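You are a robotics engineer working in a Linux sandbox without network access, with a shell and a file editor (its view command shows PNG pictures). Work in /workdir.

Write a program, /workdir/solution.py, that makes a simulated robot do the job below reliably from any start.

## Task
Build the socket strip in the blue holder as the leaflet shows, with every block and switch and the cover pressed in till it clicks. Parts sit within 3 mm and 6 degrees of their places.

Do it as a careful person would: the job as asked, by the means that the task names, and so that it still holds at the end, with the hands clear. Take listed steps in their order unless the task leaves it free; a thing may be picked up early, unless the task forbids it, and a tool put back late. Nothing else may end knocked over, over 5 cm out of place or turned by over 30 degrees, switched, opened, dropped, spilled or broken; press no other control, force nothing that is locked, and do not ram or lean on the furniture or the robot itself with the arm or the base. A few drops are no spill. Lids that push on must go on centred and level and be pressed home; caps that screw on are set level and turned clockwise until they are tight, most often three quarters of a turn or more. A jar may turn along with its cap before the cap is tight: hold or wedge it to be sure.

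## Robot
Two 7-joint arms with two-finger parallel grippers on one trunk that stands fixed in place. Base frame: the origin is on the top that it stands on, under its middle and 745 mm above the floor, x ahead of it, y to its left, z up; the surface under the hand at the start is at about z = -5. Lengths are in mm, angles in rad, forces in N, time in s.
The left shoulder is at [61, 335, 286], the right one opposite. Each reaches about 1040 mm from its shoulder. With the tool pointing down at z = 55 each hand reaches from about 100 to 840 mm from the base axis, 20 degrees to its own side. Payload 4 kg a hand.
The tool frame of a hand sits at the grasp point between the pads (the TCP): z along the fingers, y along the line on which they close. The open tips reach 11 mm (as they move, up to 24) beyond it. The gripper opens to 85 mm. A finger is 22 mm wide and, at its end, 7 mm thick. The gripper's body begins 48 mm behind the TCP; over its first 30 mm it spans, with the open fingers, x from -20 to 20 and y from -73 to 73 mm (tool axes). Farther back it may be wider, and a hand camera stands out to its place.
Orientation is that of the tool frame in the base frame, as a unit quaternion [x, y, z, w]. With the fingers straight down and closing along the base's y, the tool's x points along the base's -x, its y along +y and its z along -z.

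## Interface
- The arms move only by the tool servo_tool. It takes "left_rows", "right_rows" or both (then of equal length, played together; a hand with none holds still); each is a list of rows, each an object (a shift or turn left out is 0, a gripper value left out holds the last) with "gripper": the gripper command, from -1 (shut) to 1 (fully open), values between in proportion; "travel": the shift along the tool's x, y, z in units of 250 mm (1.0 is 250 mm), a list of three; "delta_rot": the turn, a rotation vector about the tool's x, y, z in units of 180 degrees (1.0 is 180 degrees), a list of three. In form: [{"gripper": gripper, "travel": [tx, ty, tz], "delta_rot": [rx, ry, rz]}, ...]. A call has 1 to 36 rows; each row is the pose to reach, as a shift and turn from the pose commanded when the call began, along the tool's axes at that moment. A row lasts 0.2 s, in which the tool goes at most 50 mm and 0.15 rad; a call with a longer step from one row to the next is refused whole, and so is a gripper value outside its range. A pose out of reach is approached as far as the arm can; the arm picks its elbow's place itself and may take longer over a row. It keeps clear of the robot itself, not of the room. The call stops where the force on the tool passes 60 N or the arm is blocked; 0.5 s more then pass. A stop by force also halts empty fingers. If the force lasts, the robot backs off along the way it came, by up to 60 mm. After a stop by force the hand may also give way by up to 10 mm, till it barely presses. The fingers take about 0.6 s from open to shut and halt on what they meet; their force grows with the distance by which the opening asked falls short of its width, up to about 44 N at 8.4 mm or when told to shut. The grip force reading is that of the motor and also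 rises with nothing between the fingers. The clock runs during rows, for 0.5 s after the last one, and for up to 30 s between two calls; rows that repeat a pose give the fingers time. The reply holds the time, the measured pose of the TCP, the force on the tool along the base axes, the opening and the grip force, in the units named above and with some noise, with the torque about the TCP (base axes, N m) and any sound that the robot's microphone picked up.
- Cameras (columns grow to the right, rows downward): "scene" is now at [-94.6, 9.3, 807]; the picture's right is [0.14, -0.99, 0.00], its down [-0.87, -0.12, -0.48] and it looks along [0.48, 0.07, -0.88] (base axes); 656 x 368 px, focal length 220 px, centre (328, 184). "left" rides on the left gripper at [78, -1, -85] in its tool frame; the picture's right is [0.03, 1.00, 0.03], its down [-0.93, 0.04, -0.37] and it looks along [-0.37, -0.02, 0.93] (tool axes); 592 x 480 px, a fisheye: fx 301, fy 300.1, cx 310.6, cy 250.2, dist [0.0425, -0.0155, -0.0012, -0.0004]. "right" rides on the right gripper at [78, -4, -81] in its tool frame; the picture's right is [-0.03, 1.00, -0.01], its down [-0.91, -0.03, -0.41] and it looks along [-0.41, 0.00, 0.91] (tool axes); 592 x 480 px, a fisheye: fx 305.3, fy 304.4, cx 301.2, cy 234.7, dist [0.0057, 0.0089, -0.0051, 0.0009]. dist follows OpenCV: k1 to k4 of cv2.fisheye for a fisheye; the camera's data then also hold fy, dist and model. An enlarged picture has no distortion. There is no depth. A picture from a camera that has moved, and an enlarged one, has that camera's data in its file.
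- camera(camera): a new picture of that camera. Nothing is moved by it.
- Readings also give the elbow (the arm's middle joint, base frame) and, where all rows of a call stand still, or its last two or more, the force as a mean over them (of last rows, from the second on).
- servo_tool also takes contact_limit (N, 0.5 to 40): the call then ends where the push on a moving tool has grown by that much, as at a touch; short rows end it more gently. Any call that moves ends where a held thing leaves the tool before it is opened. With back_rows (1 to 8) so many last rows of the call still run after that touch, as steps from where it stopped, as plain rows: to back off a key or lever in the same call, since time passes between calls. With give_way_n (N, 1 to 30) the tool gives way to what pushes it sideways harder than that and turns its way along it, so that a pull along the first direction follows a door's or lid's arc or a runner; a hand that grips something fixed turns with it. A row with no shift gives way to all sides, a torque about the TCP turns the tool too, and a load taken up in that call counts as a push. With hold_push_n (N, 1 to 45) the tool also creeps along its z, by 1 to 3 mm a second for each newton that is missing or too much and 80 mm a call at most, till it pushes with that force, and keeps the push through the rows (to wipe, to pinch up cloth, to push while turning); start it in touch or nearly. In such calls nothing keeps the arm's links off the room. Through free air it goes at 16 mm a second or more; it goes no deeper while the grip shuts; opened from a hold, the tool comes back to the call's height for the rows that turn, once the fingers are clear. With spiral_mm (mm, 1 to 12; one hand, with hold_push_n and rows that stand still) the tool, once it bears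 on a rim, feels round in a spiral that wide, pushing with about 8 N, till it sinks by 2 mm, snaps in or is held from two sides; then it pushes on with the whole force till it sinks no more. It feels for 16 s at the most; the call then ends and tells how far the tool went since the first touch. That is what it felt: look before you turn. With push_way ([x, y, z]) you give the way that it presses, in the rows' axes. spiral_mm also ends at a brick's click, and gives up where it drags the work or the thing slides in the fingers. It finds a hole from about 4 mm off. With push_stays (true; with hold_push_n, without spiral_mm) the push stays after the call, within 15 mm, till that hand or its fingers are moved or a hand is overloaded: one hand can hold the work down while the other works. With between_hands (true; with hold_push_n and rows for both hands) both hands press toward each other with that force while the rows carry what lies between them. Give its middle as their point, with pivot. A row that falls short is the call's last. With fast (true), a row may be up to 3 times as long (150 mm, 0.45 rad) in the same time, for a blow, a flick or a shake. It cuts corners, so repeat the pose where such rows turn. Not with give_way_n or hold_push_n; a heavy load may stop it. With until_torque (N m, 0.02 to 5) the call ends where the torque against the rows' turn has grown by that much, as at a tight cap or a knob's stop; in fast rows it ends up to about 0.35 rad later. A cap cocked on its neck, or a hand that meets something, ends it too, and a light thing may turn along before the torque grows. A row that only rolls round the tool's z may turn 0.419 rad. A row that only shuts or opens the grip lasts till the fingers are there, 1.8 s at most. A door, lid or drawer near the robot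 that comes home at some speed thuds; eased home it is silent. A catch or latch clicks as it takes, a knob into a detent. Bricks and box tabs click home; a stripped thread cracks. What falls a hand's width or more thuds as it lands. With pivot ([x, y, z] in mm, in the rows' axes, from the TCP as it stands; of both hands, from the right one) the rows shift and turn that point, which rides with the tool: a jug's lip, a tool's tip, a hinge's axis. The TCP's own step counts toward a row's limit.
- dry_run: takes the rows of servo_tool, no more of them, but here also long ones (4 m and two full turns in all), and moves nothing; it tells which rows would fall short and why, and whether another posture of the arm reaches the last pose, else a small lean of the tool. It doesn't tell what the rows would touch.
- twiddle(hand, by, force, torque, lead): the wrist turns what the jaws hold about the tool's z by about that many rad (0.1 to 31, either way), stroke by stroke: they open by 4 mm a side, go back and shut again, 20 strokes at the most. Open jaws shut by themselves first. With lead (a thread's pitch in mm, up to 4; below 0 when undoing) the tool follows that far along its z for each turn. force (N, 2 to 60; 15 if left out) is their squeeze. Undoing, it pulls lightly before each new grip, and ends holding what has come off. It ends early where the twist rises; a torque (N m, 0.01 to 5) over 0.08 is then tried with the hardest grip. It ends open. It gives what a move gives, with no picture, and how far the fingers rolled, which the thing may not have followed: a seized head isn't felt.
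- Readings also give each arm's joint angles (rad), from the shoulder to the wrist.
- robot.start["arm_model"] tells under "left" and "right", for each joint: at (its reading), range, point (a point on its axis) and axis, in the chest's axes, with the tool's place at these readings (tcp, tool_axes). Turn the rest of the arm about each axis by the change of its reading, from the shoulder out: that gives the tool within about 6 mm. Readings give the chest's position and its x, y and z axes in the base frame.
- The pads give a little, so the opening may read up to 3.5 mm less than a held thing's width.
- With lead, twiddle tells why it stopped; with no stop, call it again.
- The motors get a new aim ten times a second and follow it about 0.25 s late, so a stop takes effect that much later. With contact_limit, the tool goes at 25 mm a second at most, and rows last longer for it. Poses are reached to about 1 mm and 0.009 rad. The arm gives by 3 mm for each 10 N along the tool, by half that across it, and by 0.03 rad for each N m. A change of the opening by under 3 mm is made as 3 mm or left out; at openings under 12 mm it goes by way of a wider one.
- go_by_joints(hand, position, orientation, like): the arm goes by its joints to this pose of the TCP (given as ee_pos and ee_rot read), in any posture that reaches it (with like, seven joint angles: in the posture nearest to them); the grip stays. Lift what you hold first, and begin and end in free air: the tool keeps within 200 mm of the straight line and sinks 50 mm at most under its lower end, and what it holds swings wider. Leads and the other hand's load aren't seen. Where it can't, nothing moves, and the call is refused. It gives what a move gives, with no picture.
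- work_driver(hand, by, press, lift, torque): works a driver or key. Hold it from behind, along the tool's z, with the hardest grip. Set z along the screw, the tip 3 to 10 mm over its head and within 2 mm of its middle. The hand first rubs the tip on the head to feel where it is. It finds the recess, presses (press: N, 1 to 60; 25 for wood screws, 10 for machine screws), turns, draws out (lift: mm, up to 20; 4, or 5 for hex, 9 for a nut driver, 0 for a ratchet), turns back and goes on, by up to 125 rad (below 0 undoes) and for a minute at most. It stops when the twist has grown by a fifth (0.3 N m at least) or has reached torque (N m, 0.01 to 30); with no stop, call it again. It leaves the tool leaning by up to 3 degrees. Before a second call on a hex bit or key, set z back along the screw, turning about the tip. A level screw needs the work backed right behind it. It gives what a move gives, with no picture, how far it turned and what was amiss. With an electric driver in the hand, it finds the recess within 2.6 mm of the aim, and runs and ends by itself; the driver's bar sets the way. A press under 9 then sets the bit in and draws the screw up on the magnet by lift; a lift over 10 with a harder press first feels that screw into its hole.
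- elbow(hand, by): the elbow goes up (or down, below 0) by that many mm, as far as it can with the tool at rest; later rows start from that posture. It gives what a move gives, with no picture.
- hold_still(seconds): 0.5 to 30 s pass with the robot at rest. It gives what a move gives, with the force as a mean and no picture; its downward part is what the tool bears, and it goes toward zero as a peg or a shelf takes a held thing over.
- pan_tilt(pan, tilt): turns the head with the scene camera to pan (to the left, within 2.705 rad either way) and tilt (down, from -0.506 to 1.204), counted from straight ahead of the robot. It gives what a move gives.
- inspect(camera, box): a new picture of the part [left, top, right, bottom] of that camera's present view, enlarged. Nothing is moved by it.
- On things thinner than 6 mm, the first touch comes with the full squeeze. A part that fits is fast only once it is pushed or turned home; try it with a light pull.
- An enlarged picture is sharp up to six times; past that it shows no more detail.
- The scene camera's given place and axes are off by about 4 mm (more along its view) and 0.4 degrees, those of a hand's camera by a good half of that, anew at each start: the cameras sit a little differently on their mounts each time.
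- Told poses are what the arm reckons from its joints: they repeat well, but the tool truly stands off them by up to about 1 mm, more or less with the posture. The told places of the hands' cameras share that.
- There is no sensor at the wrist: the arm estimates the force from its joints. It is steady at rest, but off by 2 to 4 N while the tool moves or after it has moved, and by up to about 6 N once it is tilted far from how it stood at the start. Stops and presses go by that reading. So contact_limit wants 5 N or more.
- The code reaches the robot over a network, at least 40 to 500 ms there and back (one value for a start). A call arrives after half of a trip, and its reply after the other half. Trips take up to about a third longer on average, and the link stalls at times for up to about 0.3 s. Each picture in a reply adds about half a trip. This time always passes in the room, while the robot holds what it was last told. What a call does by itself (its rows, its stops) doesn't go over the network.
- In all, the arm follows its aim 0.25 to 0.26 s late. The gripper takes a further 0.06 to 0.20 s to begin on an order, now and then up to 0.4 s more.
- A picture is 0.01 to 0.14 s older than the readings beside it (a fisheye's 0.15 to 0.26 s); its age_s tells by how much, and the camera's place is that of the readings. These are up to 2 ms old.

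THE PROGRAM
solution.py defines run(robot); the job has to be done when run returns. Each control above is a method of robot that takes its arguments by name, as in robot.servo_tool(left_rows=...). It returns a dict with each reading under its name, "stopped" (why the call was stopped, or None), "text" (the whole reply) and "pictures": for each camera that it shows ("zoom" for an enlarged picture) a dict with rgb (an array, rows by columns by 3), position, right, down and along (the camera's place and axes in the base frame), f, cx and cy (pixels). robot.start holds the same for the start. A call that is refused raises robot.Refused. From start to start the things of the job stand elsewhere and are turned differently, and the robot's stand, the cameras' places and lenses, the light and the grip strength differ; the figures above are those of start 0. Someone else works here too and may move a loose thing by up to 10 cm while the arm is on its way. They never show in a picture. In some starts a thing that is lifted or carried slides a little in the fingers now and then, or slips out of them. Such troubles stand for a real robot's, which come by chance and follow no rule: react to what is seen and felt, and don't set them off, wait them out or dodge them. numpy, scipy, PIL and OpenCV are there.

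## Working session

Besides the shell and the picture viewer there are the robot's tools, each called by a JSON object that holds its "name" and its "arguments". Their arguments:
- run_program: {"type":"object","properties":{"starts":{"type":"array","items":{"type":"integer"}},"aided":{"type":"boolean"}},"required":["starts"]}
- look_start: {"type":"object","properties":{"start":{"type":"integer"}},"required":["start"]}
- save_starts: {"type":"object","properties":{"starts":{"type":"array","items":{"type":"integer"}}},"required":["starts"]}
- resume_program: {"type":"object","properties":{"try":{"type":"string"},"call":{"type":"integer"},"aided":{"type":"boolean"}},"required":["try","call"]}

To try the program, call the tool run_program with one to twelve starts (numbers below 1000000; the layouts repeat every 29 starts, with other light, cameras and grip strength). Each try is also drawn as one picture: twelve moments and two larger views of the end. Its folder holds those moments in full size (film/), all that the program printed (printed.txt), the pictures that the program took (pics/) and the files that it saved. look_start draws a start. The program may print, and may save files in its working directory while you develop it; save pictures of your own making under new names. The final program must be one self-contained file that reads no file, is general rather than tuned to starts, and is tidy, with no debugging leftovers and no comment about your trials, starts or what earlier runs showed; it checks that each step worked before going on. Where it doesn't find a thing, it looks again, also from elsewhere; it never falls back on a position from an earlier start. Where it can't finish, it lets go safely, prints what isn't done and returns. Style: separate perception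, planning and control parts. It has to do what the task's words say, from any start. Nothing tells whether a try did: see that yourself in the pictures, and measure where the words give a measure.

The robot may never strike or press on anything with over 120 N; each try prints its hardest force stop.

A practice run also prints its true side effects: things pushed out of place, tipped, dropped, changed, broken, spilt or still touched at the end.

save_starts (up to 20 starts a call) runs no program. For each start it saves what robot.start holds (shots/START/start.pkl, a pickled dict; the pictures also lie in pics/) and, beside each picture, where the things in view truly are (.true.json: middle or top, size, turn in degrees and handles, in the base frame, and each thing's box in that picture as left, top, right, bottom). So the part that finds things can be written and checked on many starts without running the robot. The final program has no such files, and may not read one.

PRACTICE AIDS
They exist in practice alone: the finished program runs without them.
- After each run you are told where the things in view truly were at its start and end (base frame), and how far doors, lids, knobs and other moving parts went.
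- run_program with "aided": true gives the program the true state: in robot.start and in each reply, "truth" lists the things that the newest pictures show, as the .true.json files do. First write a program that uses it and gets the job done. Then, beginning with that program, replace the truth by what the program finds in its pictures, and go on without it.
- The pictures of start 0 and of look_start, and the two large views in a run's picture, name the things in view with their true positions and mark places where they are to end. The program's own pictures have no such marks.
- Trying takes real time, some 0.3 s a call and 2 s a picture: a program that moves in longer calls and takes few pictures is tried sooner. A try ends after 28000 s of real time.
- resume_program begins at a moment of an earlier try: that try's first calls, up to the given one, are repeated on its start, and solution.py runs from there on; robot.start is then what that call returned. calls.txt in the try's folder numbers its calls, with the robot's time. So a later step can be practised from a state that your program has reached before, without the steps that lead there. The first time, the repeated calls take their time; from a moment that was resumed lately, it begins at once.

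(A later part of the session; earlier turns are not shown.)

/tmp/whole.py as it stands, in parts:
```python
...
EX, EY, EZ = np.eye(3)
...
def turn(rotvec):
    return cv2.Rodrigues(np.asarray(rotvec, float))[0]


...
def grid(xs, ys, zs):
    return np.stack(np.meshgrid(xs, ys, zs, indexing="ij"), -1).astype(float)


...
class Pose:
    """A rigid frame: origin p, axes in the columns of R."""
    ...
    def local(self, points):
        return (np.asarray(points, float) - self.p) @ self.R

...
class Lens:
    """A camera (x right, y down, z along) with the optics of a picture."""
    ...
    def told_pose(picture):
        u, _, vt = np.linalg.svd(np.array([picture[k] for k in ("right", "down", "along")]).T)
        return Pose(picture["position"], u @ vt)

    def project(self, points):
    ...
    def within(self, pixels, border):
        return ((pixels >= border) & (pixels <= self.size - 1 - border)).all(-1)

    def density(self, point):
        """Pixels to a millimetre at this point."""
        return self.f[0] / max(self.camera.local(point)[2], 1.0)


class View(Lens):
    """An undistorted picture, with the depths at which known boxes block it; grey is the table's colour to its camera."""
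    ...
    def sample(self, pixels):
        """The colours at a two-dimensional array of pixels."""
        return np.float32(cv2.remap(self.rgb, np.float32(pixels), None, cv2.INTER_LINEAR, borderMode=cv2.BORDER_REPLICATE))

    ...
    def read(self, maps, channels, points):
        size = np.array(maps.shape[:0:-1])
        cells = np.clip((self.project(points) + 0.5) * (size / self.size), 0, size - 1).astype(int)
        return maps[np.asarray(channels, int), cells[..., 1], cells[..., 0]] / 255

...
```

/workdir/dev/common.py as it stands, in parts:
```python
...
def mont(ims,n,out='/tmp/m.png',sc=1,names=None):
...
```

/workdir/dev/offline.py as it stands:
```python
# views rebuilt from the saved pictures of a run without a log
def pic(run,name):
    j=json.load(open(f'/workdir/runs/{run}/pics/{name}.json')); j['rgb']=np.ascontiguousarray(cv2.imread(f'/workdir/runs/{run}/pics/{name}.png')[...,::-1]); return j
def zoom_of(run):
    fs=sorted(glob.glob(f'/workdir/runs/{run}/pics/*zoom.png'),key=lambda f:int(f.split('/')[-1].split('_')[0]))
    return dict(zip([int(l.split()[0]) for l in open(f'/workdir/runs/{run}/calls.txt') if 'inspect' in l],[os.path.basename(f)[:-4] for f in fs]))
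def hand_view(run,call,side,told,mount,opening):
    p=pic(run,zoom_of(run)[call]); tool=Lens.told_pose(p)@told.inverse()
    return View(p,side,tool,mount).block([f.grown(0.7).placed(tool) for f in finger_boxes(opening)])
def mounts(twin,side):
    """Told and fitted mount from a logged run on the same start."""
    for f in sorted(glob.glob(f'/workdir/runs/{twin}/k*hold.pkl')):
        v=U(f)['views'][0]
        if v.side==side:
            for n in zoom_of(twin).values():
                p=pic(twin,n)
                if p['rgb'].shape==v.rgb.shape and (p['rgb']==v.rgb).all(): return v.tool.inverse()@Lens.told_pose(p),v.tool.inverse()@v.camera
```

View /tmp/m.png

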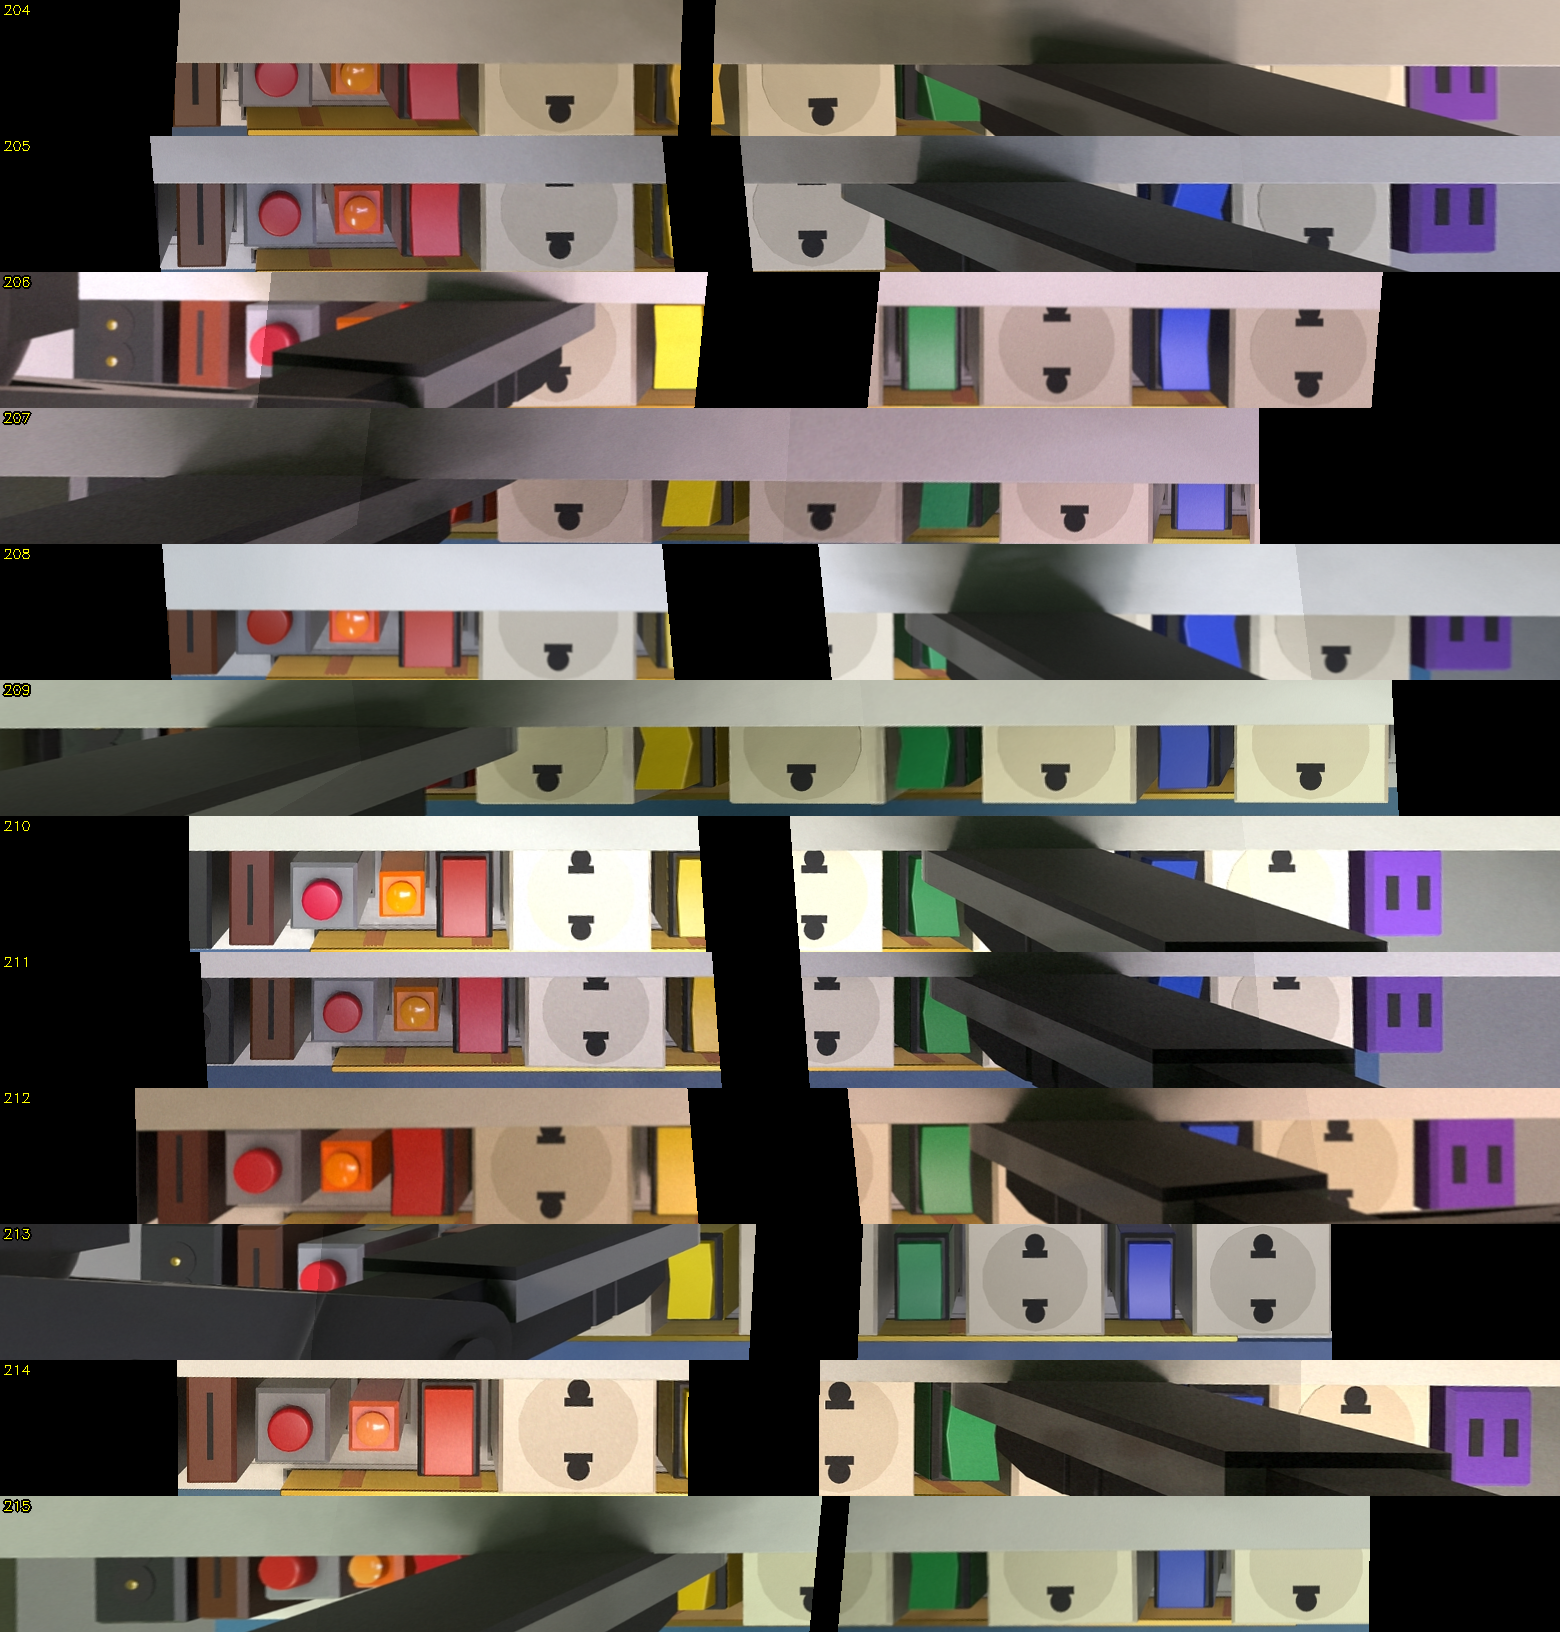

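View /tmp/ends.png

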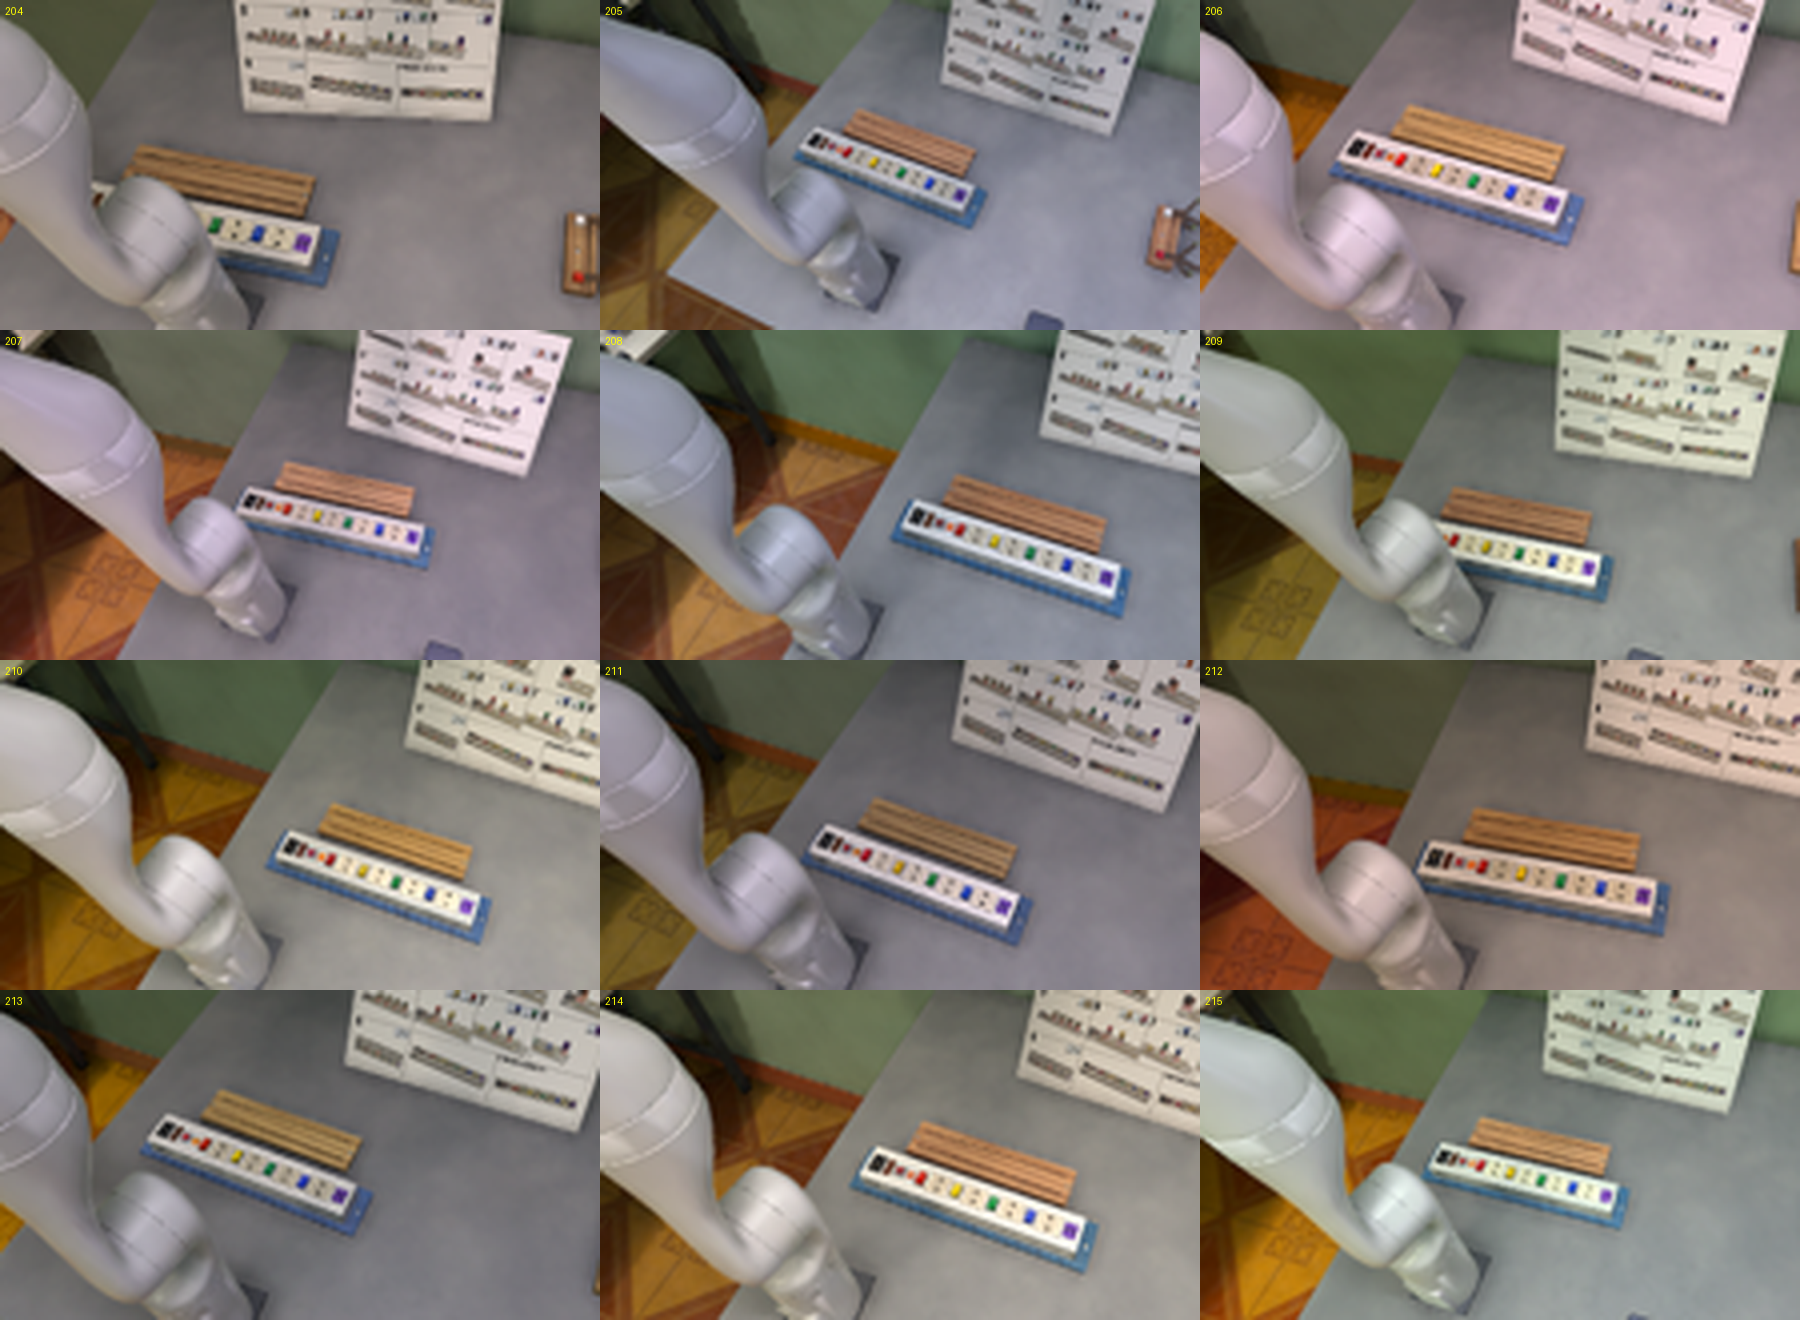

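```bash
cd /workdir && python - <<'E'
exec(open('/workdir/dev/common.py').read())
exec(open('/workdir/dev/offline.py').read())
C={206:(275,482,25,-90),207:(238,374,20,-86),209:(171,400,17,-85),213:(292,481,14,-95)}
ims=[];N=[]
for s,(x,y,z,a) in C.items():
    run=f'078_start{s}'; k=0
    P=Pose((x,y,z+17),turn(EZ*np.radians(a)))(grid(np.arange(-30,30,.25),np.arange(17,-17,-.25),[0])[:,:,0].transpose(1,0,2))
    for c,n in list(zoom_of(run).items())[-9::-1]:
        p=pic(run,n); v=View(p,'left',Pose(),Lens.told_pose(p)); m=P[68,120]
        if v.within(v.project(m),20) and v.camera.local(m)[2]>0 and v.density(m)>2 and k<6:
            ims.append(v.sample(v.project(P)).astype(np.uint8)); N.append(f'{s} c{c}'); k+=1
        if k==6: break
    while k<6: ims.append(ims[0]*0); N.append(''); k+=1
mont(ims,6,names=N)
# presses that ran through every force stage (a part accepted without a click needs three of these in a row)
for f in sorted(glob.glob('runs/078_*/calls.txt'))+['runs/077_start184/calls.txt']:
    R=[l.split() for l in open(f)]; t=np.diff([0]+[float(r[1]) for r in R]); sv=np.array([r[3]=='servo_tool' for r in R])
    print(f.split('/')[1],[i+1 for i in range(9,len(R)) if sv[i-9:i+1].all() and (np.abs(t[i-9:i]-1.9)<.6).all() and t[i]>3.7])
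E
```

```text
078_start204 []
078_start205 []
078_start206 []
078_start207 []
078_start208 []
078_start209 []
078_start210 []
078_start211 []
078_start212 []
078_start213 []
078_start214 []
078_start215 []
077_start184 [549, 570, 591]
```

View /tmp/m.png

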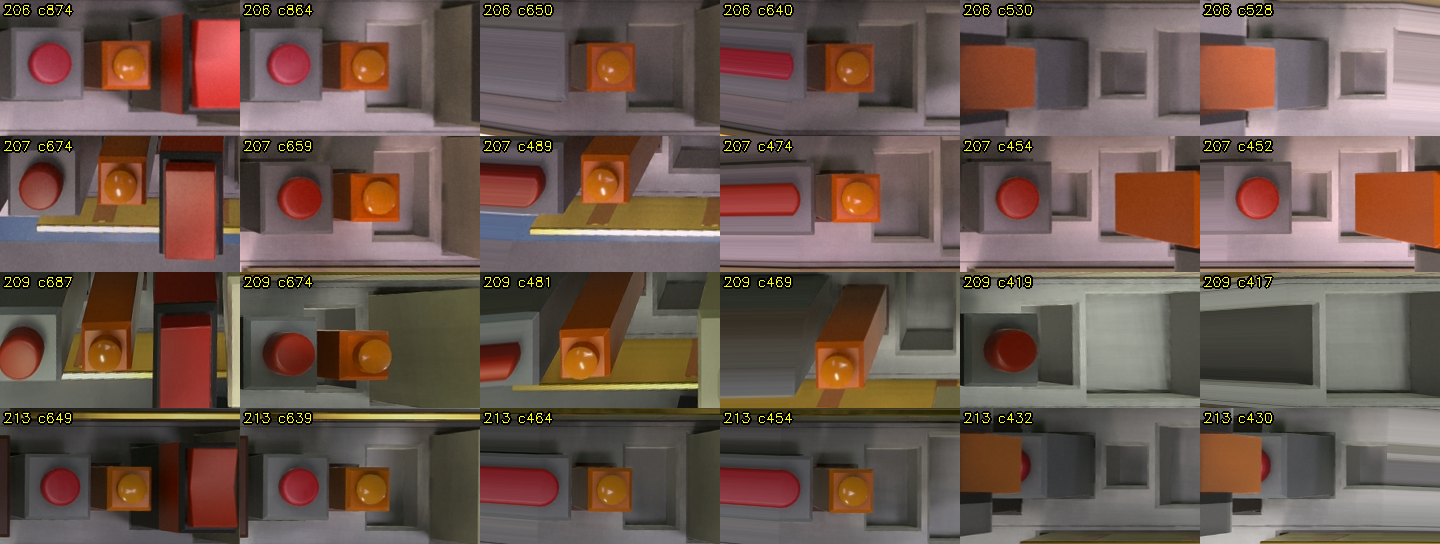

